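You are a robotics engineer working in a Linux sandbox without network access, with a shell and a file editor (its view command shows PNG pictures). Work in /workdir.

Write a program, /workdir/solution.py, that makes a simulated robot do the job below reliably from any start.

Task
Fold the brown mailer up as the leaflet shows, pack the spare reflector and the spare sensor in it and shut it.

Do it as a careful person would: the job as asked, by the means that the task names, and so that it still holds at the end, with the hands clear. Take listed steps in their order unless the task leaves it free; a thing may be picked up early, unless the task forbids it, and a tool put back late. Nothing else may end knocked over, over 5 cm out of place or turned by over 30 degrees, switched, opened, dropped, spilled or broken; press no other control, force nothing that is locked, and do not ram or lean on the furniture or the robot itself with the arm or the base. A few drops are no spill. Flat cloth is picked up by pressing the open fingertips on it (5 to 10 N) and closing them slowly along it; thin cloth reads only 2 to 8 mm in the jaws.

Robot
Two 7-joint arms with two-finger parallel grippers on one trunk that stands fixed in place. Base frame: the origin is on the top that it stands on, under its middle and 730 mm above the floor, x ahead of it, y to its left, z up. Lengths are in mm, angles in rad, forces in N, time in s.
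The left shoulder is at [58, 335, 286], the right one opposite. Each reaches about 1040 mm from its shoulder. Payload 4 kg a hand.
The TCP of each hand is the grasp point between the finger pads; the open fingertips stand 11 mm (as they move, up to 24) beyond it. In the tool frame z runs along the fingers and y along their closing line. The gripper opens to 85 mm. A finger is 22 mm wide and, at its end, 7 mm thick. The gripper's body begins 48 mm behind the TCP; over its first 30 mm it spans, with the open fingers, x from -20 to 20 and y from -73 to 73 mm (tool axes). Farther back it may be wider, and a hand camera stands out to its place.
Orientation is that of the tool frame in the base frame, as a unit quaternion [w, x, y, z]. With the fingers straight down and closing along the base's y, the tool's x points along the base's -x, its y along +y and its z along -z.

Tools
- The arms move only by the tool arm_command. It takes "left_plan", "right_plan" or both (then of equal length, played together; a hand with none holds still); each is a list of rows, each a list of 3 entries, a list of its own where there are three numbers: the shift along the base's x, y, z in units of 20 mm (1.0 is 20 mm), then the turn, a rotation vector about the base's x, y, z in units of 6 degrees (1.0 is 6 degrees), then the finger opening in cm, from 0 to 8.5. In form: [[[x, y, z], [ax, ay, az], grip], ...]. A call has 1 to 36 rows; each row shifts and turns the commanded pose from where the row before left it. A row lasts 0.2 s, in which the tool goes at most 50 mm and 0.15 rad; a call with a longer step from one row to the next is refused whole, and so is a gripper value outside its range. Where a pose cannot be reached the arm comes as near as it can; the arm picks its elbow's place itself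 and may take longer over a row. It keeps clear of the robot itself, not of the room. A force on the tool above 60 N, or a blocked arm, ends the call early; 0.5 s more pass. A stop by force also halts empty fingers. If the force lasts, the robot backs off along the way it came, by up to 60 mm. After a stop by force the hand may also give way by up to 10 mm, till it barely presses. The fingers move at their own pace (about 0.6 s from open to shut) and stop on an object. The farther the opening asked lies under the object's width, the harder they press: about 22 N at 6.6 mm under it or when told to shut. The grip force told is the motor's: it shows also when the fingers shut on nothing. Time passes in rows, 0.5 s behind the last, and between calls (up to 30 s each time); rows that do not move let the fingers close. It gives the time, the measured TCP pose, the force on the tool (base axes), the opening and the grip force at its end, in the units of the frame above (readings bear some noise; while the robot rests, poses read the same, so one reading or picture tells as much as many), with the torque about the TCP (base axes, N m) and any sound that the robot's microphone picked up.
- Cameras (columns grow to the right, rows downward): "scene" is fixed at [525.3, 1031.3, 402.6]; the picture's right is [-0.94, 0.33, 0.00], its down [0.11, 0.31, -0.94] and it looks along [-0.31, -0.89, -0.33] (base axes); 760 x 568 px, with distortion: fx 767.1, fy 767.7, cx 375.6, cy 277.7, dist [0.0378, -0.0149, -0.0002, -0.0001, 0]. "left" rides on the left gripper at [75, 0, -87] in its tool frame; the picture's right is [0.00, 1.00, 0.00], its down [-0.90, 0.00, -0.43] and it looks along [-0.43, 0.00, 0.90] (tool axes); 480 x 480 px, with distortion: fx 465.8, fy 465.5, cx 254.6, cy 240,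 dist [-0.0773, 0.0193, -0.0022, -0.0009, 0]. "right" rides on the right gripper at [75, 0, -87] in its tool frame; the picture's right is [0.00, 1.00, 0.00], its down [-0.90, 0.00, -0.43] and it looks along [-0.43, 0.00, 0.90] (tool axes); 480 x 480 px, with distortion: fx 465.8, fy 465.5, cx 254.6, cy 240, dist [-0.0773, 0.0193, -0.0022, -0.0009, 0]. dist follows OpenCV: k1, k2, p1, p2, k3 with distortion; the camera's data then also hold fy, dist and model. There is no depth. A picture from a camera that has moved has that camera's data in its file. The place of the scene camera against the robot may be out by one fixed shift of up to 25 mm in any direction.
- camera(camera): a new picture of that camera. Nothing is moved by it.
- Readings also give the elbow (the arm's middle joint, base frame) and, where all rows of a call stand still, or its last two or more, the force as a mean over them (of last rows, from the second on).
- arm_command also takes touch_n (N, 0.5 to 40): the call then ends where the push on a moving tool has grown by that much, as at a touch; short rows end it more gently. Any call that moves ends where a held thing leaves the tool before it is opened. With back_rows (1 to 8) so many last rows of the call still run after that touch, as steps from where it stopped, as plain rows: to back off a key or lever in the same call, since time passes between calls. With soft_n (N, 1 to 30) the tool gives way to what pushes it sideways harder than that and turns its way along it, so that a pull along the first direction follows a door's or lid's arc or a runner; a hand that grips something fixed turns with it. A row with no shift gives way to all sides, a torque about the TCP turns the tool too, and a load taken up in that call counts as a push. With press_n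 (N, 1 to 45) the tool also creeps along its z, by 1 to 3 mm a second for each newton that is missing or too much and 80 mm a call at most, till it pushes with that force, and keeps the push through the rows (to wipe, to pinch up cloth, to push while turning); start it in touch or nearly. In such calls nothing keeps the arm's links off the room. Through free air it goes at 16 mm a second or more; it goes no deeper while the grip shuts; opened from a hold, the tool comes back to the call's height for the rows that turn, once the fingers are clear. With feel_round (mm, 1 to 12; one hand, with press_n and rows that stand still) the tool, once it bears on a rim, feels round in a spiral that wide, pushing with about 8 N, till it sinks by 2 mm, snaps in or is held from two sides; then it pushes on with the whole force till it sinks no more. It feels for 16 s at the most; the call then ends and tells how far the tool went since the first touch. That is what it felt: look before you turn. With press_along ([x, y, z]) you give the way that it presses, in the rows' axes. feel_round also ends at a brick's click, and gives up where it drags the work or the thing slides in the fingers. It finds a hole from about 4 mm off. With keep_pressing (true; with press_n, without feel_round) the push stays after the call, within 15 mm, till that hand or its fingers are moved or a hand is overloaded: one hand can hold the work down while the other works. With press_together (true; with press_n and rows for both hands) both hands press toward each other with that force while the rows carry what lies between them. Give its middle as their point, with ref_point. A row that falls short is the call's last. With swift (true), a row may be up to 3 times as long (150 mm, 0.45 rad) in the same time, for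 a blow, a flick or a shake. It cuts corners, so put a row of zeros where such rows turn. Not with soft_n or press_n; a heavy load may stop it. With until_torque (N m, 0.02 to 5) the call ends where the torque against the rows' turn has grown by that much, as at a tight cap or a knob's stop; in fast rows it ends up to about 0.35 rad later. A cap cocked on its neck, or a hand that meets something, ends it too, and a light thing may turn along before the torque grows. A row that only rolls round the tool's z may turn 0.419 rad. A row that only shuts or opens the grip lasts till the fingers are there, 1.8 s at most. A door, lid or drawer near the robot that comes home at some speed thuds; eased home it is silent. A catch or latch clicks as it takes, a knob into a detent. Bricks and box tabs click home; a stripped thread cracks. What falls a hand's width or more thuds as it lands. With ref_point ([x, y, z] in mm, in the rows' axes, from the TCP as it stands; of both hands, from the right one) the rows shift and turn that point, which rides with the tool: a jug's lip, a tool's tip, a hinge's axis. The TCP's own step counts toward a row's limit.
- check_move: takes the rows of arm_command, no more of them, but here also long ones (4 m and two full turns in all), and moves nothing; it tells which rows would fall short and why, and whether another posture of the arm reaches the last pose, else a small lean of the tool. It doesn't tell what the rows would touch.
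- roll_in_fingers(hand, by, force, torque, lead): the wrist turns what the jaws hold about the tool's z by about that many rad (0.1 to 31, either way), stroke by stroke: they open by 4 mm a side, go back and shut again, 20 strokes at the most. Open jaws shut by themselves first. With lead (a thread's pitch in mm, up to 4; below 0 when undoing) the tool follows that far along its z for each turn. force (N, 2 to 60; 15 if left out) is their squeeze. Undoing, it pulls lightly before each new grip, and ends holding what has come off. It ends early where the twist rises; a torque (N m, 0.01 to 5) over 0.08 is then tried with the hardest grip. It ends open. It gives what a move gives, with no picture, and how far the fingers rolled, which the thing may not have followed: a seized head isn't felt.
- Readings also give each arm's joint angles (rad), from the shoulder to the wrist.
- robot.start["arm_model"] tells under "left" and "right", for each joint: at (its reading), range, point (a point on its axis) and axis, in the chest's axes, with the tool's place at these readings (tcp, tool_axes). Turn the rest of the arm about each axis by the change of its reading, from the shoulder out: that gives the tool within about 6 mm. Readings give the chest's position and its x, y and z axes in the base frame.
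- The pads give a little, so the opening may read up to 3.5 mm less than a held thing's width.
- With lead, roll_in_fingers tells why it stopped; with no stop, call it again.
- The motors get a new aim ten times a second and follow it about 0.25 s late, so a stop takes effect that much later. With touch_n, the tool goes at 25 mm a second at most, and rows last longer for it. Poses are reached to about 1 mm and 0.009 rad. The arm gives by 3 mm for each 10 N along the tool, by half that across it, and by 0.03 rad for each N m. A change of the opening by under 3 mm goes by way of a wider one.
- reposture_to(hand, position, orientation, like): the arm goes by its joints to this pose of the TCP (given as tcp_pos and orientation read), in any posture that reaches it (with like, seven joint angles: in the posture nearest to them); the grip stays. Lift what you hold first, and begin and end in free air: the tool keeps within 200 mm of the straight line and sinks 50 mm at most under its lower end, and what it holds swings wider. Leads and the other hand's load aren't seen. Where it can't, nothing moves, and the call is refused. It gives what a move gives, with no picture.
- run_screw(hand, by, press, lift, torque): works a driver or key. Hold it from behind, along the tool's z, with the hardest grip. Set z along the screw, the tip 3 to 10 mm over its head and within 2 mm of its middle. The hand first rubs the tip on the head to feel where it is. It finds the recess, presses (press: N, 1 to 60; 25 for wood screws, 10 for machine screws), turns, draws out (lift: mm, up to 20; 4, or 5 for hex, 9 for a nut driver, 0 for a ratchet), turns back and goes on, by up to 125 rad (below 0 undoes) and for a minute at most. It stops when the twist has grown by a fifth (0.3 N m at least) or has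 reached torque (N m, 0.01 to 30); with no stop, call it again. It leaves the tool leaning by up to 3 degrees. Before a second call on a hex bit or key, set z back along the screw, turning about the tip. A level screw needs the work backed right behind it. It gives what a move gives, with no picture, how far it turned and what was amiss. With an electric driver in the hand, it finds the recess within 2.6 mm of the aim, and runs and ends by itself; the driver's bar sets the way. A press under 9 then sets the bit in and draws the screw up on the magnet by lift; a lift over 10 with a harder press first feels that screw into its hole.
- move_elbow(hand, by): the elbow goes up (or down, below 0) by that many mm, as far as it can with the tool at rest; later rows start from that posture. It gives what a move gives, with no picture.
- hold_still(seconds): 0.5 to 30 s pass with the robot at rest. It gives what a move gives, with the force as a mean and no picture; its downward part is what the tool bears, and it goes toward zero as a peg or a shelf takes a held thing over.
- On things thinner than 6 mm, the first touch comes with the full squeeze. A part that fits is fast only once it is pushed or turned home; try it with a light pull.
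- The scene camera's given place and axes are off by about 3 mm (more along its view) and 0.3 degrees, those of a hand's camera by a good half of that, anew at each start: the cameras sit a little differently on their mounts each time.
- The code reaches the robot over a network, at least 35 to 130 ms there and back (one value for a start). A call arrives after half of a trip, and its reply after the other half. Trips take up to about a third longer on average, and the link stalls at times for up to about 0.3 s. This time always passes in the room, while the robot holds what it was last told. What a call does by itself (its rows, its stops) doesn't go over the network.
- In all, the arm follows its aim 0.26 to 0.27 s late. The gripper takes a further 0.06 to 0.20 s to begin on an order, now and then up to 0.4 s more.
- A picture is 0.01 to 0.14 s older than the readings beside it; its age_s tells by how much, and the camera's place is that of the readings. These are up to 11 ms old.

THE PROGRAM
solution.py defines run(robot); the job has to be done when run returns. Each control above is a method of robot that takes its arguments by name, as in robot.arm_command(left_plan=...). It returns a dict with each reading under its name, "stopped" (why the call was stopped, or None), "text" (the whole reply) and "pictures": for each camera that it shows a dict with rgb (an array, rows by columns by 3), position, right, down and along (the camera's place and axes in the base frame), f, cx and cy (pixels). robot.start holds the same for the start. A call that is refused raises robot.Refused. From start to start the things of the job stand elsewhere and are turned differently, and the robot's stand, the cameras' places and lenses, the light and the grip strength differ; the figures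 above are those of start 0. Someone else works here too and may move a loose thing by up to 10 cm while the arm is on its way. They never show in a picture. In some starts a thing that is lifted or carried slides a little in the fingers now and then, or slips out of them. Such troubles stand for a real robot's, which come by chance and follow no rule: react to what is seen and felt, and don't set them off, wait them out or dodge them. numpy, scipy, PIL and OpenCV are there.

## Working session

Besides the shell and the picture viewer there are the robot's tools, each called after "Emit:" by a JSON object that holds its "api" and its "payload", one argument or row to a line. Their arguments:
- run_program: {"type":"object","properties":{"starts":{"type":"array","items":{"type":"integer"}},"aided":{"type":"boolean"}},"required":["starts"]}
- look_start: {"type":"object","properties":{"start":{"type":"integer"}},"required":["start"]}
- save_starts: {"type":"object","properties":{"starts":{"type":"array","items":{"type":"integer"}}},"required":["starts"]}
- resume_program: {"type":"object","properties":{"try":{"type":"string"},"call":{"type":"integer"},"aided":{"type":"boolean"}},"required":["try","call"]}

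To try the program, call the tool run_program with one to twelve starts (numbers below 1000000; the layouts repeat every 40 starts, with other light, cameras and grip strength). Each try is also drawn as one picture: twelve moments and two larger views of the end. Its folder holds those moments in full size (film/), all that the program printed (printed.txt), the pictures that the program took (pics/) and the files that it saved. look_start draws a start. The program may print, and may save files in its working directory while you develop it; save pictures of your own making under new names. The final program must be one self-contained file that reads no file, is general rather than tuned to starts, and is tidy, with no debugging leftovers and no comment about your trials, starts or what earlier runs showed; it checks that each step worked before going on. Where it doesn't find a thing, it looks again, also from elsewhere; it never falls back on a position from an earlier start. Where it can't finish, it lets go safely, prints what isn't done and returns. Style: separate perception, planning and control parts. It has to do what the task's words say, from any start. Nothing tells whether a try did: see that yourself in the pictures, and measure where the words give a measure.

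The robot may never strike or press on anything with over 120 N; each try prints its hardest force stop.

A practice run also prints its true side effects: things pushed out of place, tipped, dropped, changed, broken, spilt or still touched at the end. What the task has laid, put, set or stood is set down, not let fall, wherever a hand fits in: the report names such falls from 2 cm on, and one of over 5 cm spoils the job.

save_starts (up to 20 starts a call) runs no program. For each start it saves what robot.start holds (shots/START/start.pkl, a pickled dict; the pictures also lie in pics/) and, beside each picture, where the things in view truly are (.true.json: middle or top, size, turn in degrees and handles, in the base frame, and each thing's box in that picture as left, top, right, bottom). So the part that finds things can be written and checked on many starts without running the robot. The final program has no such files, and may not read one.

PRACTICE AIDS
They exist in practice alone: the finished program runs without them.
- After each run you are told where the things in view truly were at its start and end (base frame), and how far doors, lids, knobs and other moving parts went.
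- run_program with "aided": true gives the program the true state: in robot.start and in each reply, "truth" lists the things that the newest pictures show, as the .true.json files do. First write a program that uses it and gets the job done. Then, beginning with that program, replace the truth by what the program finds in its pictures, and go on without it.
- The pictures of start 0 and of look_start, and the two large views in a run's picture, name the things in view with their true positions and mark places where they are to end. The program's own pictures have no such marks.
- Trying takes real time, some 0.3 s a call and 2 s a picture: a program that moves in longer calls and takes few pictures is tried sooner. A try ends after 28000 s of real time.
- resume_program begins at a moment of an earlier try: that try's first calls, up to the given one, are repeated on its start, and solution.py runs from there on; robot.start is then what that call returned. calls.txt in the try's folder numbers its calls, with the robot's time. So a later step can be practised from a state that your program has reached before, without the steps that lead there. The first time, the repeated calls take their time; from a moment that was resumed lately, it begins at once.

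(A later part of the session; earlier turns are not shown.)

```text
truly, at the end (base frame, mm): brown mailer middle [285.0, -1.0, 2.0], turned 90.0 degrees; brown mailer right wall top middle [284.0, 105.0, 64.0], turned to 92.5 degrees (shut 90.0, open 0.0); brown mailer left wall top middle [285.0, -106.0, 64.0], turned to 91.3 degrees (shut 90.0, open 0.0); brown mailer right front ear middle [323.0, 105.0, 34.0], turned to 89.6 degrees (shut 90.0, open 0.0); brown mailer left front ear middle [323.0, -106.0, 34.0], turned to 89.6 degrees (shut 90.0, open 0.0); brown mailer right outer wall middle [284.0, 108.0, 33.0], turned to 89.5 degrees (shut 90.0, open 0.0); brown mailer right lid wing middle [280.0, 97.0, 39.0], turned to 89.0 degrees (shut 90.0, open 0.0); brown mailer left outer wall middle [285.0, -109.0, 33.0], turned to 89.5 degrees (shut 90.0, open 0.0); brown mailer right inner wall middle [284.0, 101.0, 33.0], turned to 86.8 degrees (shut 90.0, open 0.0); brown mailer left lid wing middle [281.0, -98.0, 39.0], turned to 89.0 degrees (shut 90.0, open 0.0); brown mailer left inner wall middle [285.0, -102.0, 33.0], turned to 88.1 degrees (shut 90.0, open 0.0); brown mailer lid middle [280.0, -1.0, 62.0], turned to 95.3 degrees (shut 90.0, open 0.0); brown mailer front wall middle [353.0, 0.0, 33.0], turned to 86.4 degrees (shut 90.0, open 0.0); brown mailer tuck flap middle [346.0, 0.0, 32.0], turned to 83.8 degrees (shut 90.0, open 0.0); brown mailer back wall middle [216.0, -1.0, 33.0], turned to 86.8 degrees (shut 90.0, open 0.0)
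truly, parts that move: brown mailer right front ear turns from 90 (shut) to 0 (open) degrees: -0 at the start, -78.8 to 170.8 on the way, 89.6 at the end; brown mailer left front ear turns from 90 (shut) to 0 (open) degrees: -0 at the start, -78.8 to 167.1 on the way, 89.6 at the end; brown mailer front wall turns from 90 (shut) to 0 (open) degrees: 0 at the start, 0 to 161.8 on the way, 86.4 at the end; brown mailer right inner wall turns from 90 (shut) to 0 (open) degrees: 0 at the start, 0 to 100.5 on the way, 86.8 at the end; brown mailer right wall top turns from 90 (shut) to 0 (open) degrees: 0 at the start, 0 to 97.9 on the way, 92.5 at the end; brown mailer left outer wall turns from 90 (shut) to 0 (open) degrees: 0 at the start, -0.1 to 90.4 on the way, 89.5 at the end; brown mailer right outer wall turns from 90 (shut) to 0 (open) degrees: 0 at the start, -0.1 to 90.4 on the way, 89.5 at the end; brown mailer left wall top turns from 90 (shut) to 0 (open) degrees: 0 at the start, 0 to 94.7 on the way, 91.3 at the end
fold front wall: the left hand was stopped (stopped in row 11 (right hand): the force on the tool passed its limit at 60 N (the readings are from after the stop); the commanded pose is now the measured one)
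Done: the mailer is folded, packed and shut.

start 94: the program ran to its end; ended at 667 s after 259 calls; force stops 0; side effects: none; picture: runs/075_start94/film.png
truly, at the start (base frame, mm): brown mailer middle [279.0, 33.0, 2.0], turned 102.0 degrees; spare reflector middle [207.0, 354.0, 9.0], turned 82.0 degrees; brown mailer inside top [275.0, 32.0, 3.0], turned 102.0 degrees; spare sensor middle [159.0, -261.0, 11.0], turned 146.0 degrees; brown mailer left front ear middle [401.0, -79.0, 2.0], turned to -0.0 degrees (shut 90.0, open 0.0); brown mailer front wall middle [375.0, 53.0, 2.0], turned to 0.0 degrees (shut 90.0, open 0.0); brown mailer left outer wall middle [307.0, -104.0, 2.0], turned to 0.0 degrees (shut 90.0, open 0.0); brown mailer left wall top middle [314.0, -138.0, 2.0], turned to 0.0 degrees (shut 90.0, open 0.0); brown mailer left inner wall middle [321.0, -172.0, 2.0], turned to 0.0 degrees (shut 90.0, open 0.0); brown mailer right front ear middle [346.0, 185.0, 2.0], turned to -0.0 degrees (shut 90.0, open 0.0); brown mailer left back ear middle [212.0, -118.0, 2.0], turned to 0.0 degrees (shut 90.0, open 0.0); brown mailer right wall top middle [244.0, 204.0, 2.0], turned to 0.0 degrees (shut 90.0, open 0.0); brown mailer right inner wall middle [237.0, 238.0, 2.0], turned to 0.0 degrees (shut 90.0, open 0.0); brown mailer right outer wall middle [251.0, 170.0, 2.0], turned to 0.0 degrees (shut 90.0, open 0.0); brown mailer back wall middle [183.0, 13.0, 2.0], turned to -0.0 degrees (shut 90.0, open 0.0); brown mailer left lid wing middle [111.0, -125.0, 2.0], turned to 0.0 degrees (shut 90.0, open 0.0)
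truly, at the end (base frame, mm): brown mailer middle [282.0, -3.0, 2.0], turned 90.0 degrees; brown mailer right wall top middle [282.0, 102.0, 64.0], turned to 91.5 degrees (shut 90.0, open 0.0); brown mailer left wall top middle [282.0, -108.0, 64.0], turned to 91.3 degrees (shut 90.0, open 0.0); brown mailer right front ear middle [321.0, 102.0, 33.0], turned to 89.6 degrees (shut 90.0, open 0.0); brown mailer left front ear middle [320.0, -108.0, 33.0], turned to 89.6 degrees (shut 90.0, open 0.0); brown mailer right outer wall middle [282.0, 105.0, 33.0], turned to 89.5 degrees (shut 90.0, open 0.0); brown mailer left outer wall middle [282.0, -112.0, 33.0], turned to 89.5 degrees (shut 90.0, open 0.0); brown mailer right lid wing middle [278.0, 94.0, 39.0], turned to 89.0 degrees (shut 90.0, open 0.0); brown mailer left lid wing middle [278.0, -100.0, 39.0], turned to 89.0 degrees (shut 90.0, open 0.0); brown mailer right inner wall middle [282.0, 98.0, 33.0], turned to 87.8 degrees (shut 90.0, open 0.0); brown mailer left inner wall middle [282.0, -104.0, 33.0], turned to 88.1 degrees (shut 90.0, open 0.0); brown mailer lid middle [277.0, -3.0, 62.0], turned to 95.1 degrees (shut 90.0, open 0.0); brown mailer front wall middle [350.0, -3.0, 33.0], turned to 86.9 degrees (shut 90.0, open 0.0); brown mailer tuck flap middle [344.0, -3.0, 32.0], turned to 84.0 degrees (shut 90.0, open 0.0); brown mailer back wall middle [214.0, -3.0, 33.0], turned to 87.0 degrees (shut 90.0, open 0.0)
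truly, parts that move: brown mailer left front ear turns from 90 (shut) to 0 (open) degrees: -0 at the start, -78.8 to 165.8 on the way, 89.6 at the end; brown mailer front wall turns from 90 (shut) to 0 (open) degrees: 0 at the start, 0 to 162 on the way, 86.9 at the end; brown mailer left outer wall turns from 90 (shut) to 0 (open) degrees: 0 at the start, -0.1 to 90.4 on the way, 89.5 at the end; brown mailer left wall top turns from 90 (shut) to 0 (open) degrees: 0 at the start, 0 to 93.3 on the way, 91.3 at the end; brown mailer left inner wall turns from 90 (shut) to 0 (open) degrees: 0 at the start, 0 to 110.7 on the way, 88.1 at the end; brown mailer right front ear turns from 90 (shut) to 0 (open) degrees: -0 at the start, -78.8 to 170.3 on the way, 89.6 at the end; brown mailer left back ear turns from 90 (shut) to 0 (open) degrees: 0 at the start, 0 to 172 on the way, 89.6 at the end; brown mailer right wall top turns from 90 (shut) to 0 (open) degrees: 0 at the start, 0 to 94 on the way, 91.5 at the end
Done: the mailer is folded, packed and shut.

start 95: the program ran to its end; ended at 671 s after 267 calls; force stops 0; side effects: none; picture: runs/075_start95/film.png
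truly, at the start (base frame, mm): brown mailer middle [315.0, 7.0, 2.0], turned 88.0 degrees; spare reflector middle [196.0, 401.0, 9.0], turned 70.0 degrees; brown mailer inside top [311.0, 8.0, 3.0], turned 88.0 degrees; spare sensor middle [166.0, -242.0, 11.0], turned 0.0 degrees; brown mailer left front ear middle [406.0, -131.0, 2.0], turned to -0.0 degrees (shut 90.0, open 0.0); brown mailer right front ear middle [416.0, 139.0, 2.0], turned to -0.0 degrees (shut 90.0, open 0.0); brown mailer right inner wall middle [322.0, 216.0, 2.0], turned to 0.0 degrees (shut 90.0, open 0.0); brown mailer front wall middle [412.0, 4.0, 2.0], turned to 0.0 degrees (shut 90.0, open 0.0); brown mailer right wall top middle [321.0, 182.0, 2.0], turned to 0.0 degrees (shut 90.0, open 0.0); brown mailer right outer wall middle [320.0, 147.0, 2.0], turned to 0.0 degrees (shut 90.0, open 0.0); brown mailer left outer wall middle [310.0, -132.0, 2.0], turned to 0.0 degrees (shut 90.0, open 0.0); brown mailer left wall top middle [308.0, -167.0, 2.0], turned to 0.0 degrees (shut 90.0, open 0.0); brown mailer left inner wall middle [307.0, -202.0, 2.0], turned to 0.0 degrees (shut 90.0, open 0.0); brown mailer right back ear middle [223.0, 146.0, 2.0], turned to 0.0 degrees (shut 90.0, open 0.0); brown mailer left back ear middle [213.0, -124.0, 2.0], turned to 0.0 degrees (shut 90.0, open 0.0); brown mailer back wall middle [216.0, 11.0, 2.0], turned to -0.0 degrees (shut 90.0, open 0.0)
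truly, at the end (base frame, mm): brown mailer middle [285.0, 0.0, 2.0], turned 89.0 degrees; brown mailer left wall top middle [284.0, -105.0, 64.0], turned to 91.4 degrees (shut 90.0, open 0.0); brown mailer right wall top middle [286.0, 105.0, 64.0], turned to 91.8 degrees (shut 90.0, open 0.0); brown mailer left front ear middle [323.0, -105.0, 34.0], turned to 89.5 degrees (shut 90.0, open 0.0); brown mailer right front ear middle [325.0, 105.0, 34.0], turned to 89.5 degrees (shut 90.0, open 0.0); brown mailer right outer wall middle [286.0, 109.0, 33.0], turned to 89.5 degrees (shut 90.0, open 0.0); brown mailer left outer wall middle [284.0, -108.0, 33.0], turned to 89.5 degrees (shut 90.0, open 0.0); brown mailer left lid wing middle [279.0, -97.0, 38.0], turned to 89.0 degrees (shut 90.0, open 0.0); brown mailer right lid wing middle [281.0, 98.0, 38.0], turned to 89.0 degrees (shut 90.0, open 0.0); brown mailer left inner wall middle [284.0, -101.0, 33.0], turned to 87.9 degrees (shut 90.0, open 0.0); brown mailer right inner wall middle [286.0, 102.0, 33.0], turned to 87.6 degrees (shut 90.0, open 0.0); brown mailer lid middle [279.0, 0.0, 62.0], turned to 95.9 degrees (shut 90.0, open 0.0); brown mailer front wall middle [354.0, -1.0, 33.0], turned to 85.7 degrees (shut 90.0, open 0.0); brown mailer tuck flap middle [346.0, -1.0, 32.0], turned to 83.1 degrees (shut 90.0, open 0.0); brown mailer back wall middle [216.0, 1.0, 33.0], turned to 86.1 degrees (shut 90.0, open 0.0)
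truly, parts that move: brown mailer left front ear turns from 90 (shut) to 0 (open) degrees: -0 at the start, -78.8 to 166.2 on the way, 89.5 at the end; brown mailer right front ear turns from 90 (shut) to 0 (open) degrees: -0 at the start, -78.8 to 169.1 on the way, 89.5 at the end; brown mailer right inner wall turns from 90 (shut) to 0 (open) degrees: 0 at the start, 0 to 109.1 on the way, 87.6 at the end; brown mailer front wall turns from 90 (shut) to 0 (open) degrees: 0 at the start, 0 to 161.7 on the way, 85.7 at the end; brown mailer right wall top turns from 90 (shut) to 0 (open) degrees: 0 at the start, 0 to 98.2 on the way, 91.8 at the end; brown mailer right outer wall turns from 90 (shut) to 0 (open) degrees: 0 at the start, -0.1 to 90.4 on the way, 89.5 at the end; brown mailer left outer wall turns from 90 (shut) to 0 (open) degrees: 0 at the start, -0.1 to 90.4 on the way, 89.5 at the end; brown mailer left wall top turns from 90 (shut) to 0 (open) degrees: 0 at the start, -0.1 to 93.7 on the way, 91.4 at the end
Done: the mailer is folded, packed and shut.

start 96: the program ran to its end; ended at 669 s after 266 calls; force stops 0; side effects: none; picture: runs/075_start96/film.png
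truly, at the start (base frame, mm): brown mailer middle [250.0, -128.0, 2.0], turned 81.0 degrees; spare reflector middle [148.0, 209.0, 9.0], turned -46.0 degrees; brown mailer inside top [246.0, -128.0, 3.0], turned 81.0 degrees; spare sensor middle [297.0, -478.0, 11.0], turned -171.0 degrees; brown mailer right front ear middle [367.0, -10.0, 2.0], turned to -0.0 degrees (shut 90.0, open 0.0); brown mailer front wall middle [347.0, -144.0, 2.0], turned to 0.0 degrees (shut 90.0, open 0.0); brown mailer right outer wall middle [273.0, 10.0, 2.0], turned to 0.0 degrees (shut 90.0, open 0.0); brown mailer right wall top middle [278.0, 44.0, 2.0], turned to 0.0 degrees (shut 90.0, open 0.0); brown mailer right inner wall middle [284.0, 78.0, 2.0], turned to 0.0 degrees (shut 90.0, open 0.0); lid middle [330.0, -910.0, 22.0], turned -90.0 degrees; brown mailer left front ear middle [324.0, -277.0, 2.0], turned to -0.0 degrees (shut 90.0, open 0.0)
truly, at the end (base frame, mm): brown mailer middle [285.0, -1.0, 2.0], turned 91.0 degrees; brown mailer left wall top middle [287.0, -106.0, 64.0], turned to 91.3 degrees (shut 90.0, open 0.0); brown mailer right wall top middle [284.0, 104.0, 64.0], turned to 92.5 degrees (shut 90.0, open 0.0); brown mailer left front ear middle [325.0, -105.0, 33.0], turned to 89.6 degrees (shut 90.0, open 0.0); brown mailer right front ear middle [322.0, 105.0, 33.0], turned to 89.6 degrees (shut 90.0, open 0.0); brown mailer left outer wall middle [287.0, -109.0, 33.0], turned to 89.5 degrees (shut 90.0, open 0.0); brown mailer right outer wall middle [284.0, 108.0, 33.0], turned to 89.5 degrees (shut 90.0, open 0.0); brown mailer left lid wing middle [281.0, -98.0, 38.0], turned to 89.0 degrees (shut 90.0, open 0.0); brown mailer left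 inner wall middle [287.0, -102.0, 33.0], turned to 88.0 degrees (shut 90.0, open 0.0); brown mailer right lid wing middle [279.0, 96.0, 38.0], turned to 89.0 degrees (shut 90.0, open 0.0); brown mailer right inner wall middle [284.0, 101.0, 33.0], turned to 86.8 degrees (shut 90.0, open 0.0); brown mailer lid middle [279.0, -1.0, 62.0], turned to 96.1 degrees (shut 90.0, open 0.0); brown mailer front wall middle [354.0, 0.0, 33.0], turned to 86.7 degrees (shut 90.0, open 0.0); brown mailer tuck flap middle [346.0, 0.0, 32.0], turned to 82.8 degrees (shut 90.0, open 0.0); brown mailer back wall middle [217.0, -2.0, 33.0], turned to 85.9 degrees (shut 90.0, open 0.0)
truly, parts that move: brown mailer right front ear turns from 90 (shut) to 0 (open) degrees: -0 at the start, -78.8 to 171.3 on the way, 89.6 at the end; brown mailer front wall turns from 90 (shut) to 0 (open) degrees: 0 at the start, 0 to 161.9 on the way, 86.7 at the end; brown mailer right outer wall turns from 90 (shut) to 0 (open) degrees: 0 at the start, -0.1 to 90.4 on the way, 89.5 at the end; brown mailer right wall top turns from 90 (shut) to 0 (open) degrees: 0 at the start, 0 to 97.1 on the way, 92.5 at the end; brown mailer right inner wall turns from 90 (shut) to 0 (open) degrees: 0 at the start, 0 to 101.3 on the way, 86.8 at the end; brown mailer left front ear turns from 90 (shut) to 0 (open) degrees: -0 at the start, -78.8 to 169.7 on the way, 89.6 at the end; brown mailer left inner wall turns from 90 (shut) to 0 (open) degrees: 0 at the start, 0 to 109.8 on the way, 88 at the end; brown mailer left wall top turns from 90 (shut) to 0 (open) degrees: 0 at the start, 0 to 93.6 on the way, 91.3 at the end
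Done: the mailer is folded, packed and shut.

start 97: the program ran to its end; ended at 676 s after 272 calls; force stops 0; side effects: none; picture: runs/075_start97/film.png
truly, at the start (base frame, mm): brown mailer middle [240.0, 227.0, 2.0], turned 111.0 degrees; spare reflector middle [316.0, 578.0, 9.0], turned 54.0 degrees; brown mailer inside top [236.0, 226.0, 3.0], turned 111.0 degrees; spare sensor middle [75.0, -145.0, 11.0], turned 36.0 degrees; brown mailer left inner wall middle [316.0, 32.0, 2.0], turned to 0.0 degrees (shut 90.0, open 0.0); brown mailer left wall top middle [303.0, 64.0, 2.0], turned to 0.0 degrees (shut 90.0, open 0.0); brown mailer left front ear middle [379.0, 136.0, 2.0], turned to -0.0 degrees (shut 90.0, open 0.0); brown mailer left outer wall middle [291.0, 96.0, 2.0], turned to 0.0 degrees (shut 90.0, open 0.0); brown mailer left back ear middle [199.0, 66.0, 2.0], turned to 0.0 degrees (shut 90.0, open 0.0); rusty roller middle [185.0, 984.0, 28.0], turned 90.0 degrees; brown mailer front wall middle [331.0, 262.0, 2.0], turned to 0.0 degrees (shut 90.0, open 0.0); roller cradle middle [185.0, 1020.0, 10.0], turned 90.0 degrees; brown mailer left lid wing middle [101.0, 44.0, 2.0], turned to 0.0 degrees (shut 90.0, open 0.0); brown mailer back wall middle [149.0, 191.0, 2.0], turned to -0.0 degrees (shut 90.0, open 0.0); brown mailer lid middle [59.0, 157.0, 2.0], turned to -0.0 degrees (shut 90.0, open 0.0); brown mailer right front ear middle [282.0, 388.0, 2.0], turned to -0.0 degrees (shut 90.0, open 0.0)
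truly, at the end (base frame, mm): brown mailer middle [282.0, 0.0, 2.0], turned 91.0 degrees; brown mailer left wall top middle [284.0, -106.0, 64.0], turned to 91.9 degrees (shut 90.0, open 0.0); brown mailer right wall top middle [281.0, 105.0, 64.0], turned to 92.8 degrees (shut 90.0, open 0.0); brown mailer left front ear middle [322.0, -105.0, 33.0], turned to 89.6 degrees (shut 90.0, open 0.0); brown mailer right front ear middle [319.0, 105.0, 33.0], turned to 89.6 degrees (shut 90.0, open 0.0); brown mailer right outer wall middle [281.0, 108.0, 33.0], turned to 89.5 degrees (shut 90.0, open 0.0); brown mailer left outer wall middle [284.0, -109.0, 33.0], turned to 89.5 degrees (shut 90.0, open 0.0); brown mailer left lid wing middle [279.0, -98.0, 39.0], turned to 89.0 degrees (shut 90.0, open 0.0); brown mailer right lid wing middle [276.0, 97.0, 39.0], turned to 89.0 degrees (shut 90.0, open 0.0); brown mailer left inner wall middle [284.0, -102.0, 33.0], turned to 87.5 degrees (shut 90.0, open 0.0); brown mailer right inner wall middle [281.0, 101.0, 33.0], turned to 86.5 degrees (shut 90.0, open 0.0); brown mailer lid middle [277.0, -1.0, 62.0], turned to 95.3 degrees (shut 90.0, open 0.0); brown mailer front wall middle [350.0, 1.0, 33.0], turned to 86.6 degrees (shut 90.0, open 0.0); brown mailer tuck flap middle [344.0, 0.0, 32.0], turned to 83.7 degrees (shut 90.0, open 0.0); brown mailer back wall middle [214.0, -1.0, 33.0], turned to 86.7 degrees (shut 90.0, open 0.0); lid middle [280.0, -560.0, 22.0], turned -90.0 degrees
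truly, parts that move: brown mailer left inner wall turns from 90 (shut) to 0 (open) degrees: 0 at the start, 0 to 110.4 on the way, 87.5 at the end; brown mailer left wall top turns from 90 (shut) to 0 (open) degrees: 0 at the start, 0 to 94 on the way, 91.9 at the end; brown mailer left front ear turns from 90 (shut) to 0 (open) degrees: -0 at the start, -78.9 to 166.4 on the way, 89.6 at the end; brown mailer left outer wall turns from 90 (shut) to 0 (open) degrees: 0 at the start, -0.1 to 90.4 on the way, 89.5 at the end; brown mailer left back ear turns from 90 (shut) to 0 (open) degrees: 0 at the start, 0 to 172 on the way, 89.6 at the end; brown mailer front wall turns from 90 (shut) to 0 (open) degrees: 0 at the start, 0 to 161.9 on the way, 86.6 at the end; brown mailer left lid wing turns from 90 (shut) to 0 (open) degrees: 0 at the start, 0 to 95.5 on the way, 89 at the end; brown mailer back wall turns from 90 (shut) to 0 (open) degrees: -0 at the start, -0.1 to 87.2 on the way, 86.7 at the end
Done: the mailer is folded, packed and shut.

start 99: the program ran to its end; ended at 674 s after 265 calls; force stops 0; side effects: none; picture: runs/075_start99/film.png
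truly, at the start (base frame, mm): brown mailer middle [209.0, -44.0, 2.0], turned 65.0 degrees; spare reflector middle [186.0, 266.0, 9.0], turned -73.0 degrees; brown mailer inside top [206.0, -42.0, 3.0], turned 65.0 degrees; spare sensor middle [289.0, -433.0, 11.0], turned -125.0 degrees; brown mailer right front ear middle [354.0, 37.0, 2.0], turned to -0.0 degrees (shut 90.0, open 0.0); brown mailer right inner wall middle [298.0, 146.0, 2.0], turned to 0.0 degrees (shut 90.0, open 0.0); brown mailer right wall top middle [283.0, 114.0, 2.0], turned to 0.0 degrees (shut 90.0, open 0.0); brown mailer right outer wall middle [269.0, 83.0, 2.0], turned to 0.0 degrees (shut 90.0, open 0.0); brown mailer front wall middle [298.0, -85.0, 2.0], turned to 0.0 degrees (shut 90.0, open 0.0)
truly, at the end (base frame, mm): brown mailer middle [283.0, 3.0, 2.0], turned 90.0 degrees; brown mailer right wall top middle [282.0, 108.0, 64.0], turned to 92.4 degrees (shut 90.0, open 0.0); brown mailer left wall top middle [283.0, -102.0, 64.0], turned to 91.2 degrees (shut 90.0, open 0.0); brown mailer right front ear middle [321.0, 108.0, 33.0], turned to 89.6 degrees (shut 90.0, open 0.0); brown mailer left front ear middle [321.0, -102.0, 33.0], turned to 89.6 degrees (shut 90.0, open 0.0); brown mailer right outer wall middle [282.0, 112.0, 33.0], turned to 89.5 degrees (shut 90.0, open 0.0); brown mailer right lid wing middle [278.0, 101.0, 39.0], turned to 89.0 degrees (shut 90.0, open 0.0); brown mailer left outer wall middle [283.0, -105.0, 33.0], turned to 89.5 degrees (shut 90.0, open 0.0); brown mailer right inner wall middle [283.0, 105.0, 33.0], turned to 87.0 degrees (shut 90.0, open 0.0); brown mailer left lid wing middle [279.0, -94.0, 39.0], turned to 89.0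 degrees (shut 90.0, open 0.0); brown mailer left inner wall middle [283.0, -98.0, 33.0], turned to 88.1 degrees (shut 90.0, open 0.0); brown mailer lid middle [278.0, 3.0, 62.0], turned to 95.0 degrees (shut 90.0, open 0.0); brown mailer front wall middle [351.0, 3.0, 33.0], turned to 86.9 degrees (shut 90.0, open 0.0); brown mailer tuck flap middle [344.0, 3.0, 32.0], turned to 84.0 degrees (shut 90.0, open 0.0); brown mailer back wall middle [215.0, 3.0, 33.0], turned to 87.0 degrees (shut 90.0, open 0.0)
truly, parts that move: brown mailer right front ear turns from 90 (shut) to 0 (open) degrees: -0 at the start, -78.8 to 170.4 on the way, 89.6 at the end; brown mailer right inner wall turns from 90 (shut) to 0 (open) degrees: 0 at the start, 0 to 106.4 on the way, 87 at the end; brown mailer right wall top turns from 90 (shut) to 0 (open) degrees: 0 at the start, 0 to 98.3 on the way, 92.4 at the end; brown mailer right outer wall turns from 90 (shut) to 0 (open) degrees: 0 at the start, -0.1 to 90.4 on the way, 89.5 at the end; brown mailer front wall turns from 90 (shut) to 0 (open) degrees: 0 at the start, 0 to 161.8 on the way, 86.9 at the end; brown mailer left front ear turns from 90 (shut) to 0 (open) degrees: -0 at the start, -78.8 to 166.1 on the way, 89.6 at the end; brown mailer left outer wall turns from 90 (shut) to 0 (open) degrees: 0 at the start, -0.1 to 90.4 on the way, 89.5 at the end; brown mailer left wall top turns from 90 (shut) to 0 (open) degrees: 0 at the start, 0 to 93.6 on the way, 91.2 at the end
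Done: the mailer is folded, packed and shut.

start 129: the program ran to its end; ended at 108 s after 43 calls; force stops 0; side effects: none; picture: runs/075_start129/film.png
truly, at the start (base frame, mm): brown mailer middle [130.0, -121.0, 2.0], turned -91.0 degrees; spare reflector middle [82.0, -558.0, 9.0], turned 98.0 degrees; brown mailer inside top [134.0, -121.0, 3.0], turned -91.0 degrees; spare sensor middle [257.0, 227.0, 11.0], turned 43.0 degrees; leaflet middle [472.0, 210.0, 133.0], turned -82.0 degrees; brown mailer tuck flap middle [417.0, -125.0, 2.0], turned to -0.0 degrees (shut 90.0, open 0.0); brown mailer right lid wing middle [324.0, -244.0, 2.0], turned to 0.0 degrees (shut 90.0, open 0.0); brown mailer left lid wing middle [327.0, -3.0, 2.0], turned to 0.0 degrees (shut 90.0, open 0.0); brown mailer right back ear middle [225.0, -257.0, 2.0], turned to 0.0 degrees (shut 90.0, open 0.0); brown mailer lid middle [324.0, -123.0, 2.0], turned to -0.0 degrees (shut 90.0, open 0.0); brown mailer right inner wall middle [127.0, -330.0, 2.0], turned to 0.0 degrees (shut 90.0, open 0.0)
truly, at the end (base frame, mm): brown mailer middle [130.0, -121.0, 2.0], turned -91.0 degrees; spare reflector middle [82.0, -558.0, 9.0], turned 98.0 degrees; brown mailer inside top [134.0, -121.0, 3.0], turned -91.0 degrees; spare sensor middle [257.0, 227.0, 11.0], turned 43.0 degrees; leaflet middle [472.0, 210.0, 133.0], turned -82.0 degrees; brown mailer right lid wing middle [324.0, -244.0, 2.0], turned to 0.0 degrees (shut 90.0, open 0.0); brown mailer right back ear middle [225.0, -257.0, 2.0], turned to 0.0 degrees (shut 90.0, open 0.0); brown mailer lid middle [324.0, -123.0, 2.0], turned to -0.0 degrees (shut 90.0, open 0.0); brown mailer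 back wall middle [228.0, -122.0, 2.0], turned to -0.0 degrees (shut 90.0, open 0.0); brown mailer tuck flap middle [417.0, -125.0, 2.0], turned to -0.0 degrees (shut 90.0, open 0.0); brown mailer right outer wall middle [128.0, -261.0, 2.0], turned to 0.0 degrees (shut 90.0, open 0.0); brown mailer right wall top middle [127.0, -296.0, 2.0], turned to 0.0 degrees (shut 90.0, open 0.0); brown mailer right inner wall middle [127.0, -330.0, 2.0], turned to 0.0 degrees (shut 90.0, open 0.0)
truly, parts that move: brown mailer tuck flap turns from 90 (shut) to 0 (open) degrees: -0 at the start, -0 to -0 on the way, -0 at the end; brown mailer right lid wing turns from 90 (shut) to 0 (open) degrees: 0 at the start, 0 to 0 on the way, 0 at the end; brown mailer left lid wing turns from 90 (shut) to 0 (open) degrees: 0 at the start, 0 to 0 on the way, 0 at the end; brown mailer right back ear turns from 90 (shut) to 0 (open) degrees: 0 at the start, 0 to 0 on the way, 0 at the end; brown mailer lid turns from 90 (shut) to 0 (open) degrees: -0 at the start, -0 to -0 on the way, -0 at the end; brown mailer right inner wall turns from 90 (shut) to 0 (open) degrees: 0 at the start, 0 to 0 on the way, 0 at the end; brown mailer right wall top turns from 90 (shut) to 0 (open) degrees: 0 at the start, 0 to 0 on the way, 0 at the end; brown mailer right outer wall turns from 90 (shut) to 0 (open) degrees: 0 at the start, 0 to 0 on the way, 0 at the end
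survey: a hand did not get to its place (stopped in row 13 (left hand): the arm was blocked (upper arm on something outside); the commanded pose is now the measured one)
survey: a hand did not get to its place (stopped in row 13 (left hand): the arm was blocked (upper arm on something outside); the commanded pose is now the measured one)
survey: a hand did not get to its place (stopped in row 14 (left hand): the arm was blocked (upper arm on something outside); the commanded pose is now the measured one)
survey: a hand did not get to its place (stopped in row 14 (left hand): the arm was blocked (upper arm on something outside); the commanded pose is now the measured one)
survey: a hand did not get to its place (stopped in row 14 (left hand): the arm was blocked (upper arm on something outside); the commanded pose is now the measured one)
survey: a hand did not get to its place (stopped in row 13 (left hand): the arm was blocked (upper arm on something outside); the commanded pose is now the measured one)
Not done: finding the mailer and the spare parts (6 attempts failed), and all that comes after it.
```

```bash
cd /workdir && cat runs/075_start129/log.txt | cut -c1-330 | head -50; echo; cat runs/075_start129/calls.txt | head -20 | cut -c1-250
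```

```text
STEP 0 finding the mailer and the spare parts call=0 clock=0
#1 draw_in:1203 r 276,-402,401 g85 j7=-3.065 EL-36,-386,690 sw84 | x=130 y=-121 yaw=-91 
#2 go_home:1188 r 277,-402,400 g85 j7=-3.06 EL-39,-383,692 sw82 | 
REPOSTURE right [ 360.2 -250.   329.8] sw7 None
#4 views_from:1332 l 301,240,400 g85 r 299,-241,400 g85 EL31,-401,700 sw56 | 
#7 go_home:1188 r 299,-241,400 g85 EL31,-401,700 sw56 | 
REPOSTURE right [ 360.3 -250.2  329.5] sw11 None
#9 views_from:1332 l 379,149,400 g85 r 378,-150,400 g85 | 
#12 views_from:1332 l 300,240,400 g85 r 301,-241,399 g85 EL34,-403,698 sw59 | 
SEEN#14 survey:1346 mis=0.006 130.5,-120.4,-90.8 
{'left': array([-0.2,  1.4, -2.9, -0.1, -0. ,  0.1]), 'right': array([ 1. , -0.2,  0.8, -0. ,  0.1,  0.1])} {'left': array([1., 1., 1.]), 'right': array([1., 1., 1.])}
#15 go_home:1188 r 301,-241,399 g85 EL34,-403,698 sw59 | 
REPOSTURE right [ 360.3 -249.7  330.5] sw5 None
#18 views_from:1332 l 380,150,400 g85 r 380,-150,399 g85 | 
SITE 642.5 {'flat': (380, -285), 'rising': (440, -285), 'wings': (285, -150), 'tuck': (245, -140), 'shut': (182, -185)}
#21 views_from:1332 l 330,319,401 g85 r 329,-320,399 g85 EL20,-385,704 sw53 | 
#24 go_home:1188 l 330,319,401 g85 | 
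REPOSTURE left [360.1 110.1 329.8] sw-103 None
#26 go_home:1188 r 329,-320,399 g85 EL20,-385,704 sw53 | 
REPOSTURE right [ 360.2 -535.   330. ] sw-19 None
#28 views_from:1332 l 314,213,400 e14,-27,0 g85 EL94,435,692 sw110 r 313,-303,400 e13,-63,0 g85 | stopped in row 13 (left hand): the arm was blocked (upper arm on something outside); the commanded pose is now the measured one
FAILED survey a hand did not get to its place (stopped in row 13 (left hand): the arm was blocked (upper arm on something outside); the commanded pose is now the measured one)
#29 go_home:1188 l 314,214,400 g85 EL94,435,692 sw110 | 
REPOSTURE left [360.4 110.1 330.3] sw-107 None
#31 views_from:1332 l 313,212,398 e13,-28,-2 g85 EL93,434,694 sw108 r 300,-240,400 g85 | stopped in row 13 (left hand): the arm was blocked (upper arm on something outside); the commanded pose is now the measured one
FAILED survey a hand did not get to its place (stopped in row 13 (left hand): the arm was blocked (upper arm on something outside); the commanded pose is now the measured one)
#32 go_home:1188 l 313,212,398 g85 EL93,434,694 sw108 | 
REPOSTURE left [360.1 109.5 329.8] sw-104 None
#34 views_from:1332 l 311,216,400 e11,-24,0 g85 EL93,438,690 sw112 r 300,-240,400 g85 | stopped in row 14 (left hand): the arm was blocked (upper arm on something outside); the commanded pose is now the measured one
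FAILED survey a hand did not get to its place (stopped in row 14 (left hand): the arm was blocked (upper arm on something outside); the commanded pose is now the measured one)
#35 go_home:1188 l 311,216,400 g85 EL92,438,692 sw111 | 
REPOSTURE left [360.1 110.3 329.8] sw-103 None
#37 views_from:1332 l 313,217,400 e13,-23,0 g85 EL92,438,692 sw111 r 300,-240,400 g85 | stopped in row 14 (left hand): the arm was blocked (upper arm on something outside); the commanded pose is now the measured one
FAILED survey a hand did not get to its place (stopped in row 14 (left hand): the arm was blocked (upper arm on something outside); the commanded pose is now the measured one)
#38 go_home:1188 l 313,217,400 g85 EL92,438,692 sw111 | 
REPOSTURE left [360.2 110.3 329.7] sw-107 None
#40 views_from:1332 l 310,216,400 e10,-24,0 g85 EL93,439,691 sw112 r 300,-240,400 g85 | stopped in row 14 (left hand): the arm was blocked (upper arm on something outside); the commanded pose is now the measured one
FAILED survey a hand did not get to its place (stopped in row 14 (left hand): the arm was blocked (upper arm on something outside); the commanded pose is now the measured one)
#41 go_home:1188 l 310,216,400 g85 EL93,439,691 sw112 | 
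REPOSTURE left [360.5 110.4 329.6] sw-103 None
#43 views_from:1332 l 313,214,400 e13,-26,0 g85 EL95,438,692 sw113 r 300,-240,400 g85 | stopped in row 13 (left hand): the arm was blocked (upper arm on something outside); the commanded pose is now the measured one
FAILED survey a hand did not get to its place (stopped in row 13 (left hand): the arm was blocked (upper arm on something outside); the commanded pose is now the measured one)

1 1.9 s arm_command
2 2.7 s arm_command
3 11.6 s reposture_to
4 15.9 s arm_command
5 16.0 s camera
6 16.2 s camera
7 17.1 s arm_command
8 21.8 s reposture_to
9 26.0 s arm_command
10 26.2 s camera
11 26.3 s camera
12 30.5 s arm_command
13 30.6 s camera
14 30.8 s camera
15 34.1 s arm_command
16 40.2 s reposture_to
17 48.2 s arm_command
18 49.2 s arm_command
19 49.3 s camera
20 49.5 s camera
```

View /workdir/runs/075_start129/film.png

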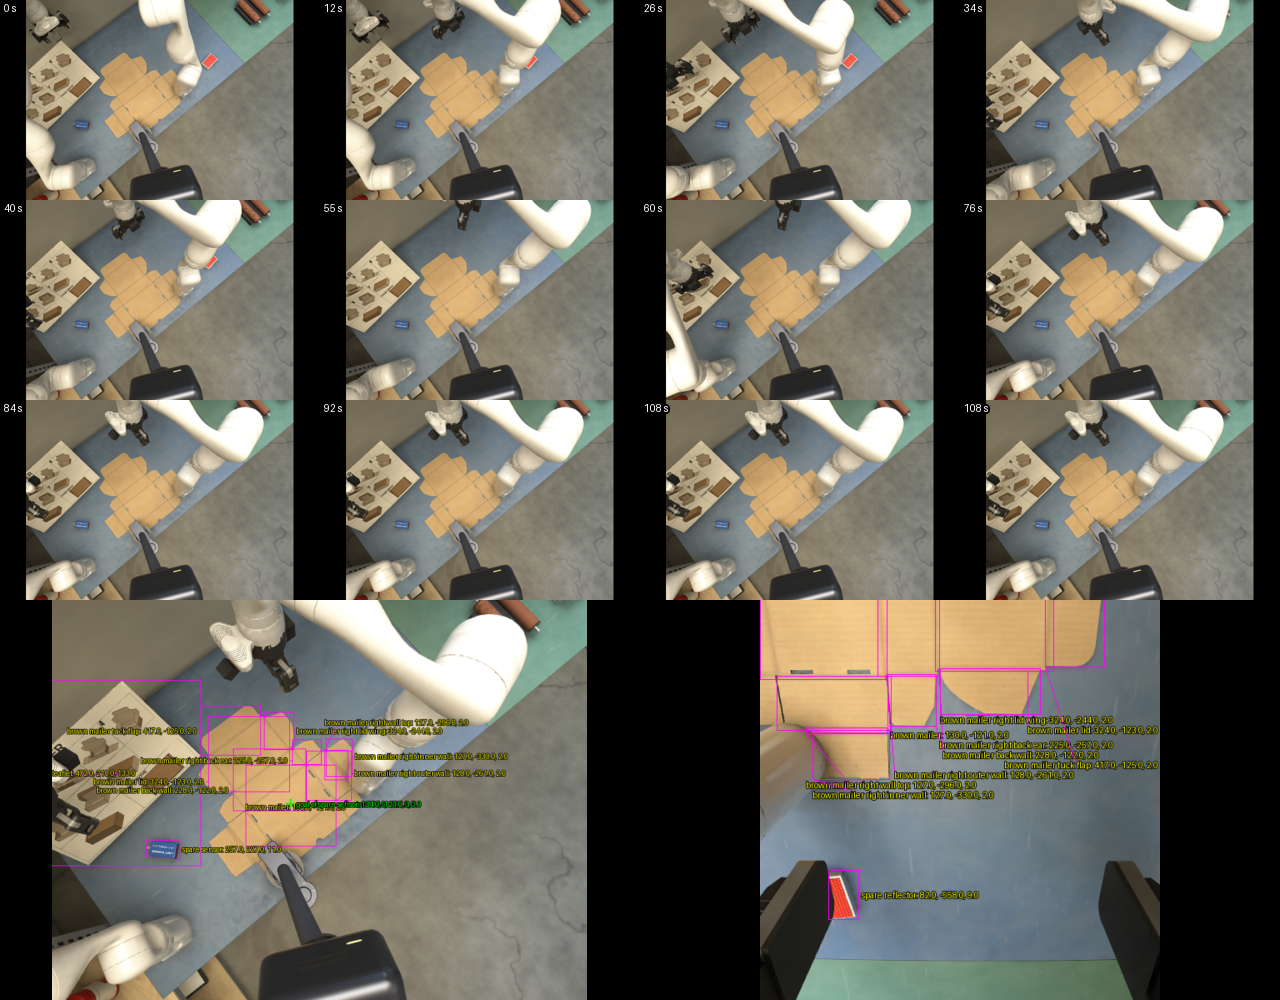

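```bash
cd /workdir && awk '/STEP 7/{f=1} f' runs/075_start85/log.txt | cut -c1-220; echo; grep -n -B6 -A3 "force on the tool" runs/075_start90/log.txt runs/075_start93/log.txt | cut -c1-330
```

```text
STEP 7 the first side wall call=106 clock=283
#107 go_home:1188 l 360,149,331 g86 | 
REPOSTURE left [360.  250.4 330. ] sw4 None
#109 go_home:1188 r 364,-152,331 g85 sw-62 | 
REPOSTURE right [ 360.1 -250.1  330. ] sw7 None
#111 pinch_ears:1659 l 195,104,96 g45 r 197,-105,97 g44 | 
#112 pinch_ears:1660 l 195,105,52 g3 r 197,-105,51 g3 | 
#113 raise_back_wall:1682 l 298,105,52 e2,0,3 F1,2,4 g3 r 298,-105,52 F2,-2,4 g3 | x=352 B=30 
#114 let_go:1296 l 319,105,103 g40 | 
#115 raise_back_wall:1686 l 434,150,250 g85 | 
SEEN#116 raise_back_wall:1686 mis=0.001 352.1,1.1,89.9 B=30 OFF F:70/76
#117 pinch_ears:1659 l 284,106,102 g45 | 
#118 pinch_ears:1660 l 286,106,56 g3 | 
#119 let_go:1296 r 318,-104,104 g40 | 
#120 pinch_ears:1659 r 283,-103,101 g45 | 
#121 pinch_ears:1660 r 285,-104,56 g3 | 
#122 raise_back_wall:1682 l 242,105,48 F-2,1,6 g3 sw71 r 242,-104,48 F0,-1,4 g3 | x=280 
#123 let_go:1296 l 264,105,101 g40 sw64 | B=60 
#124 raise_back_wall:1686 l 365,151,250 g86 | 
SEEN#125 raise_back_wall:1686 mis=0.003 281.1,0.9,90.5 B=57 OFF F:70/76
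#126 pinch_ears:1659 l 228,104,104 g45 sw48 | 
#127 pinch_ears:1660 l 230,105,59 g3 | 
#128 let_go:1296 r 262,-104,102 g40 | 
#129 pinch_ears:1659 r 229,-104,104 g45 | tilt1 
#130 pinch_ears:1660 r 232,-105,59 g3 | tilt1 
#131 raise_back_wall:1682 l 259,105,41 F-2,1,5 g3 sw135 r 259,-105,40 g3 sw64 | 
#132 let_go:1296 l 282,104,94 g40 sw127 | B=92 
#133 go_home:1188 l 282,105,331 g40 sw95 | 
REPOSTURE left [360.5 250.2 329.7] sw4 None
#135 raise_back_wall:1686 l 364,150,251 g86 sw-47 | 
SEEN#136 raise_back_wall:1686 mis=0.002 281.7,-0.0,90.0 B=92 OFF F:70/76
#137 right_front_wall:1694 l 389,55,63 g0 sw-65 | 
#138 right_front_wall:1695 l 391,55,61 g0 sw-66 | F=87 
#139 bend_wall_over:1699 l 260,255,30 g0 sw-64 | 
#140 bend_wall_over:1700 l 258,78,111 g0 sw-56 | x=277 yaw=92 rfe=89 rO=87 rT=11 rI=64 rW=-3 
#141 bend_wall_over:1702 l 258,165,114 g0 sw-52 | rfe=87 rO=52 rT=2 rI=37 
#142 bend_wall_over:1703 l 259,124,104 g0 sw-55 | rO=80 rT=5 rI=42 
#143 bend_wall_over:1705 l 259,98,92 e0,-5,9 F-3,-4,22 g0 sw-56 | rfe=90 rO=90 rT=68 rI=51 
#144 bend_wall_over:1706 l 258,160,106 g50 sw-55 | rfe=87 rO=58 rT=36 rI=34 
#145 bend_wall_over:1708 l 258,96,76 g51 sw-57 | rfe=89 rO=88 rT=62 rI=54 
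#146 seat_wall:1715 l 258,89,54 F0,2,4 g45 sw-55 | rT=71 rI=65 
#147 seat_wall:1715 l 258,90,42 F0,0,2 g40 sw-53 | rO=90 rI=77 stopped in row 3 (left hand): the held thing left the tool; the commanded pose is now the measured one
#148 seat_wall:1715 l 258,90,42 F-1,0,3 g40 sw-54 | 
#149 seat_wall:1715 l 259,91,33 F0,5,7 g41 sw-54 | rT=76 
#150 seat_wall:1715 l 259,96,32 g30 sw-55 | rI=85 
#151 seat_wall:1715 l 259,100,33 g21 sw-52 | rI=92 
#152 seat_wall:1715 l 259,102,34 g17 sw-53 | rT=72 rI=101 
#153 seat_wall:1716 l 259,105,34 g10 sw-54 | rT=70 rI=110 
#154 seat_wall:1717 l 260,103,37 F3,4,4 g11 sw-65 | x=279 y=-1 rT=72 rI=108 tilt1 
#155 seat_wall:1718 l 258,104,34 g24 sw-54 | y=1 rT=67 rI=104 
#156 seat_wall:1719 l 276,104,104 g0 sw-56 | yaw=90 rfe=87 rO=52 rT=43 rI=63 
#157 seat_wall:1721 l 276,104,94 g0 sw-54 | rO=50 rT=48 rI=70 
#158 seat_wall:1722 l 277,103,91 e0,-1,7 F-1,1,18 g0 sw-52 | rfe=89 
#159 seat_wall:1725 l 276,104,104 g0 sw-55 | rfe=87 rT=44 rI=64 
#160 seat_wall:1721 l 317,104,93 g0 sw-59 | rT=48 rI=70 
#161 seat_wall:1722 l 317,103,91 e0,-1,7 F-2,0,17 g0 sw-65 | rfe=90 
#162 seat_wall:1725 l 318,104,104 g0 sw-63 | rfe=86 rT=44 rI=64 
#163 seat_wall:1721 l 252,104,95 g0 sw-55 | rT=47 rI=70 
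#164 seat_wall:1722 l 252,103,91 e0,-1,7 F-3,1,19 g0 sw-53 | rI=72 
#165 seat_wall:1725 l 252,104,104 g0 sw-51 | rT=44 rI=64 
#166 hands_off:1310 l 252,103,200 g0 | rI=61 
#167 let_go:1296 r 282,-105,94 g30 sw59 | x=283 B=45 rT=42 
#168 hands_off:1310 r 281,-105,202 g30 sw49 | 

runs/075_start90/log.txt-1-STEP 0 finding the mailer and the spare parts call=0 clock=0
runs/075_start90/log.txt:2:#1 draw_in:1203 r 199,-698,427 e60,-153,27 g85 EL103,-441,686 | x=227 y=-67 yaw=85 stopped in row 5 (right hand): the force on the tool passed its limit at 60 N (the readings are from after the stop); the commanded pose is now the measured one
runs/075_start90/log.txt-3-#3 views_from:1332 l 298,243,400 e-2,3,0 g85 r 302,-242,402 g85 | 
runs/075_start90/log.txt-4-#6 views_from:1332 l 380,149,400 g85 r 380,-151,399 g85 | 
runs/075_start90/log.txt-5-#9 go_home:1188 r 380,-151,399 g85 | 
--
runs/075_start90/log.txt-22-#21 approach:1425 l 113,147,91 g77 | 
runs/075_start90/log.txt-23-ITEM#22 approach:1429 reflector [ 81.6 166.4] 148 [0.92, 0.82] err [-0.4  0.4] 0 z9.0 t0
runs/075_start90/log.txt-24-#23 transfer:1446 l 100,156,60 g77 | 
runs/075_start90/log.txt-25-#24 transfer:1447 l 86,164,27 g77 sw49 | 
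runs/075_start90/log.txt-26-#25 transfer:1448 l 87,164,27 g52 sw50 | 
runs/075_start90/log.txt-27-#26 transfer:1454 l 274,324,62 e3,4,0 g52 | 
runs/075_start90/log.txt:28:#27 transfer:1456 l 272,320,27 e0,0,4 g52 | stopped in row 10 (left hand): the force on the tool changed by as much as was asked; the commanded pose now lies on the row's line, as far along as the tool got
runs/075_start90/log.txt-29-#28 transfer:1464 l 298,320,142 g61 | 
runs/075_start90/log.txt-30-ITEM#29 transfer:1470 reflector [269. 320.] -0 [0.92, 0.84, 1.0] err [2. 0.] 0 z9.0 t0
runs/075_start90/log.txt-31-STEP 2 making room call=29 clock=69
--
runs/075_start90/log.txt-203-#196 approach:1422 l 285,321,91 e1,1,-3 g77 sw-64 | 
runs/075_start90/log.txt-204-ITEM#197 approach:1429 reflector [268. 320.] -0 [0.96, 0.88] err [1. 0.] 0 z9.0 t0
runs/075_start90/log.txt-205-#198 transfer:1446 l 277,319,62 g77 sw-62 | 
runs/075_start90/log.txt-206-#199 transfer:1447 l 271,320,26 g77 sw-53 | 
runs/075_start90/log.txt-207-#200 transfer:1448 l 271,320,26 g52 sw-53 | 
runs/075_start90/log.txt-208-#201 transfer:1454 l 266,29,111 g52 sw-62 | 
runs/075_start90/log.txt:209:#202 transfer:1456 l 263,29,29 e-1,-2,7 g52 sw-62 | stopped in row 23 (left hand): the force on the tool changed by as much as was asked; the commanded pose now lies on the row's line, as far along as the tool got
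runs/075_start90/log.txt-210-#203 transfer:1464 l 279,30,152 e2,0,3 g61 sw-59 | 
runs/075_start90/log.txt-211-ITEM#204 transfer:1470 reflector [256.9  29.6] 0 [0.97, 0.95, 1.0] err [-2.1  0.6] 0 z12.0 t0
runs/075_start90/log.txt-212-STEP 10 packing the sensor call=204 clock=521
--
runs/075_start90/log.txt-216-#207 approach:1422 r 211,-427,92 e-1,-3,-1 g67 sw-114 | 
runs/075_start90/log.txt-217-ITEM#208 approach:1429 sensor [ 178.7 -427.2] 168 [0.7, 0.66] err [1.3 0.1] 0 z11.0 t0
runs/075_start90/log.txt-218-#209 transfer:1446 r 197,-431,62 g67 sw-118 | 
runs/075_start90/log.txt-219-#210 transfer:1447 r 185,-428,28 g67 sw-113 | 
runs/075_start90/log.txt-220-#211 transfer:1448 r 186,-429,28 g42 sw-113 | 
runs/075_start90/log.txt-221-#212 transfer:1454 r 270,-41,115 g42 sw-83 | 
runs/075_start90/log.txt:222:#213 transfer:1456 r 269,-39,31 e1,-1,6 g42 sw-89 | stopped in row 23 (right hand): the force on the tool changed by as much as was asked; the commanded pose now lies on the row's line, as far along as the tool got
runs/075_start90/log.txt-223-#214 transfer:1464 r 295,-39,144 g51 sw-87 | 
runs/075_start90/log.txt-224-ITEM#215 transfer:1470 sensor [258.9 -38.9] 1 [0.82, 0.67, 1.0] err [-1.6  1.1] 1 z14.0 t0
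runs/075_start90/log.txt-225-STEP 11 the tuck flap call=215 clock=548
--
runs/075_start93/log.txt-26-#24 approach:1422 l 268,295,91 g77 sw-88 | 
runs/075_start93/log.txt-27-ITEM#25 approach:1429 reflector [245.7 326.6] 122 [0.87, 0.8] err [-2.3  0.6] 0 z9.0 t0
runs/075_start93/log.txt-28-#26 transfer:1446 l 256,310,59 g77 sw-90 | 
runs/075_start93/log.txt-29-#27 transfer:1447 l 248,322,26 g77 sw-91 | 
runs/075_start93/log.txt-30-#28 transfer:1448 l 248,322,27 g52 sw-91 | 
runs/075_start93/log.txt-31-#29 transfer:1454 l 271,321,62 g52 sw-116 | 
runs/075_start93/log.txt:32:#30 transfer:1456 l 270,320,27 e-1,0,4 g52 sw-117 | stopped in row 10 (left hand): the force on the tool changed by as much as was asked; the commanded pose now lies on the row's line, as far along as the tool got
runs/075_start93/log.txt-33-#31 transfer:1464 l 299,322,140 g61 sw-106 | 
runs/075_start93/log.txt-34-ITEM#32 transfer:1470 reflector [267.9 321.1] 1 [0.9, 0.82, 1.0] err [0.9 1.1] 0 z9.0 t0
runs/075_start93/log.txt-35-STEP 2 making room call=32 clock=81
--
runs/075_start93/log.txt-45-#39 fetch_blank:1583 l 269,162,251 g85 r 130,64,163 g85 | 
runs/075_start93/log.txt-46-#40 pin:1284 r 130,64,22 g85 | 
runs/075_start93/log.txt-47-#41 pin:1285 r 129,66,13 e0,0,10 F-1,-5,24 g86 | 
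runs/075_start93/log.txt-48-#42 pin:1289 r 129,66,13 e0,0,17 F-2,-7,39 g86 | 
runs/075_start93/log.txt-49-SEEN#43 pin_and_check:1537 mis=0.002 169.5,22.0,84.4 
runs/075_start93/log.txt-50-#44 fetch_blank:1587 l 319,49,30 g0 sw-48 | 
runs/075_start93/log.txt:51:#45 fetch_blank:1588 l 312,48,25 e23,-3,-27 g0 sw-50 | x=166 stopped in row 11 (right hand): the force on the tool passed its limit at 60 N (the readings are from after the stop); the commanded pose is now the measured one
runs/075_start93/log.txt:52:FAILED fold_front_wall the left hand was stopped (stopped in row 11 (right hand): the force on the tool passed its limit at 60 N (the readings are from after the stop); the commanded pose is now the measured one)
runs/075_start93/log.txt-53-#46 hands_off:1310 l 313,47,200 g0 | 
runs/075_start93/log.txt-54-#47 hands_off:1310 r 128,66,218 e-1,1,18 g85 | 
runs/075_start93/log.txt-55-#48 attempt:1319 l 302,150,390 g85 r 276,-128,408 e0,1,18 g85 | 
--
runs/075_start93/log.txt-229-#220 approach:1422 l 282,321,96 g77 sw-72 | 
runs/075_start93/log.txt-230-ITEM#221 approach:1429 reflector [266.9 321. ] 1 [0.96, 0.86] err [-0.1  1. ] 0 z9.0 t0
runs/075_start93/log.txt-231-#222 transfer:1446 l 274,321,63 g77 sw-74 | 
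runs/075_start93/log.txt-232-#223 transfer:1447 l 268,321,27 g77 sw-65 | 
runs/075_start93/log.txt-233-#224 transfer:1448 l 268,321,28 g52 sw-65 | 
runs/075_start93/log.txt-234-#225 transfer:1454 l 276,30,114 g52 sw-77 | 
runs/075_start93/log.txt:235:#226 transfer:1456 l 277,31,31 e-1,-1,8 g52 sw-73 | stopped in row 23 (left hand): the force on the tool changed by as much as was asked; the commanded pose now lies on the row's line, as far along as the tool got
runs/075_start93/log.txt-236-#227 transfer:1464 l 289,32,150 g61 sw-69 | 
runs/075_start93/log.txt-237-ITEM#228 transfer:1470 reflector [274.8  31.4] 0 [0.98, 0.9, 1.0] err [-0.2  0.4] 0 z12.0 t0
runs/075_start93/log.txt-238-STEP 10 packing the sensor call=228 clock=579
--
runs/075_start93/log.txt-242-#231 approach:1422 r 311,-338,97 g67 sw-84 | 
runs/075_start93/log.txt-243-ITEM#232 approach:1429 sensor [ 298.8 -333.9] 169 [0.76, 0.76] err [ 0.4 -0.6] 0 z11.0 t0
runs/075_start93/log.txt-244-#233 transfer:1446 r 308,-336,62 g67 sw-88 | 
runs/075_start93/log.txt-245-#234 transfer:1447 r 302,-335,27 g67 sw-81 | 
runs/075_start93/log.txt-246-#235 transfer:1448 r 302,-335,27 g42 sw-78 | 
runs/075_start93/log.txt-247-#236 transfer:1454 r 278,-38,114 g42 sw-72 | 
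runs/075_start93/log.txt:248:#237 transfer:1456 r 278,-38,30 e0,0,6 g42 sw-79 | stopped in row 23 (right hand): the force on the tool changed by as much as was asked; the commanded pose now lies on the row's line, as far along as the tool got
runs/075_start93/log.txt-249-#238 transfer:1464 r 291,-37,149 g51 sw-71 | 
runs/075_start93/log.txt-250-ITEM#239 transfer:1470 sensor [273.5 -38. ] 0 [0.82, 0.75, 1.0] err [-1.  0.] 0 z14.0 t0
runs/075_start93/log.txt-251-STEP 11 the tuck flap call=239 clock=606
```

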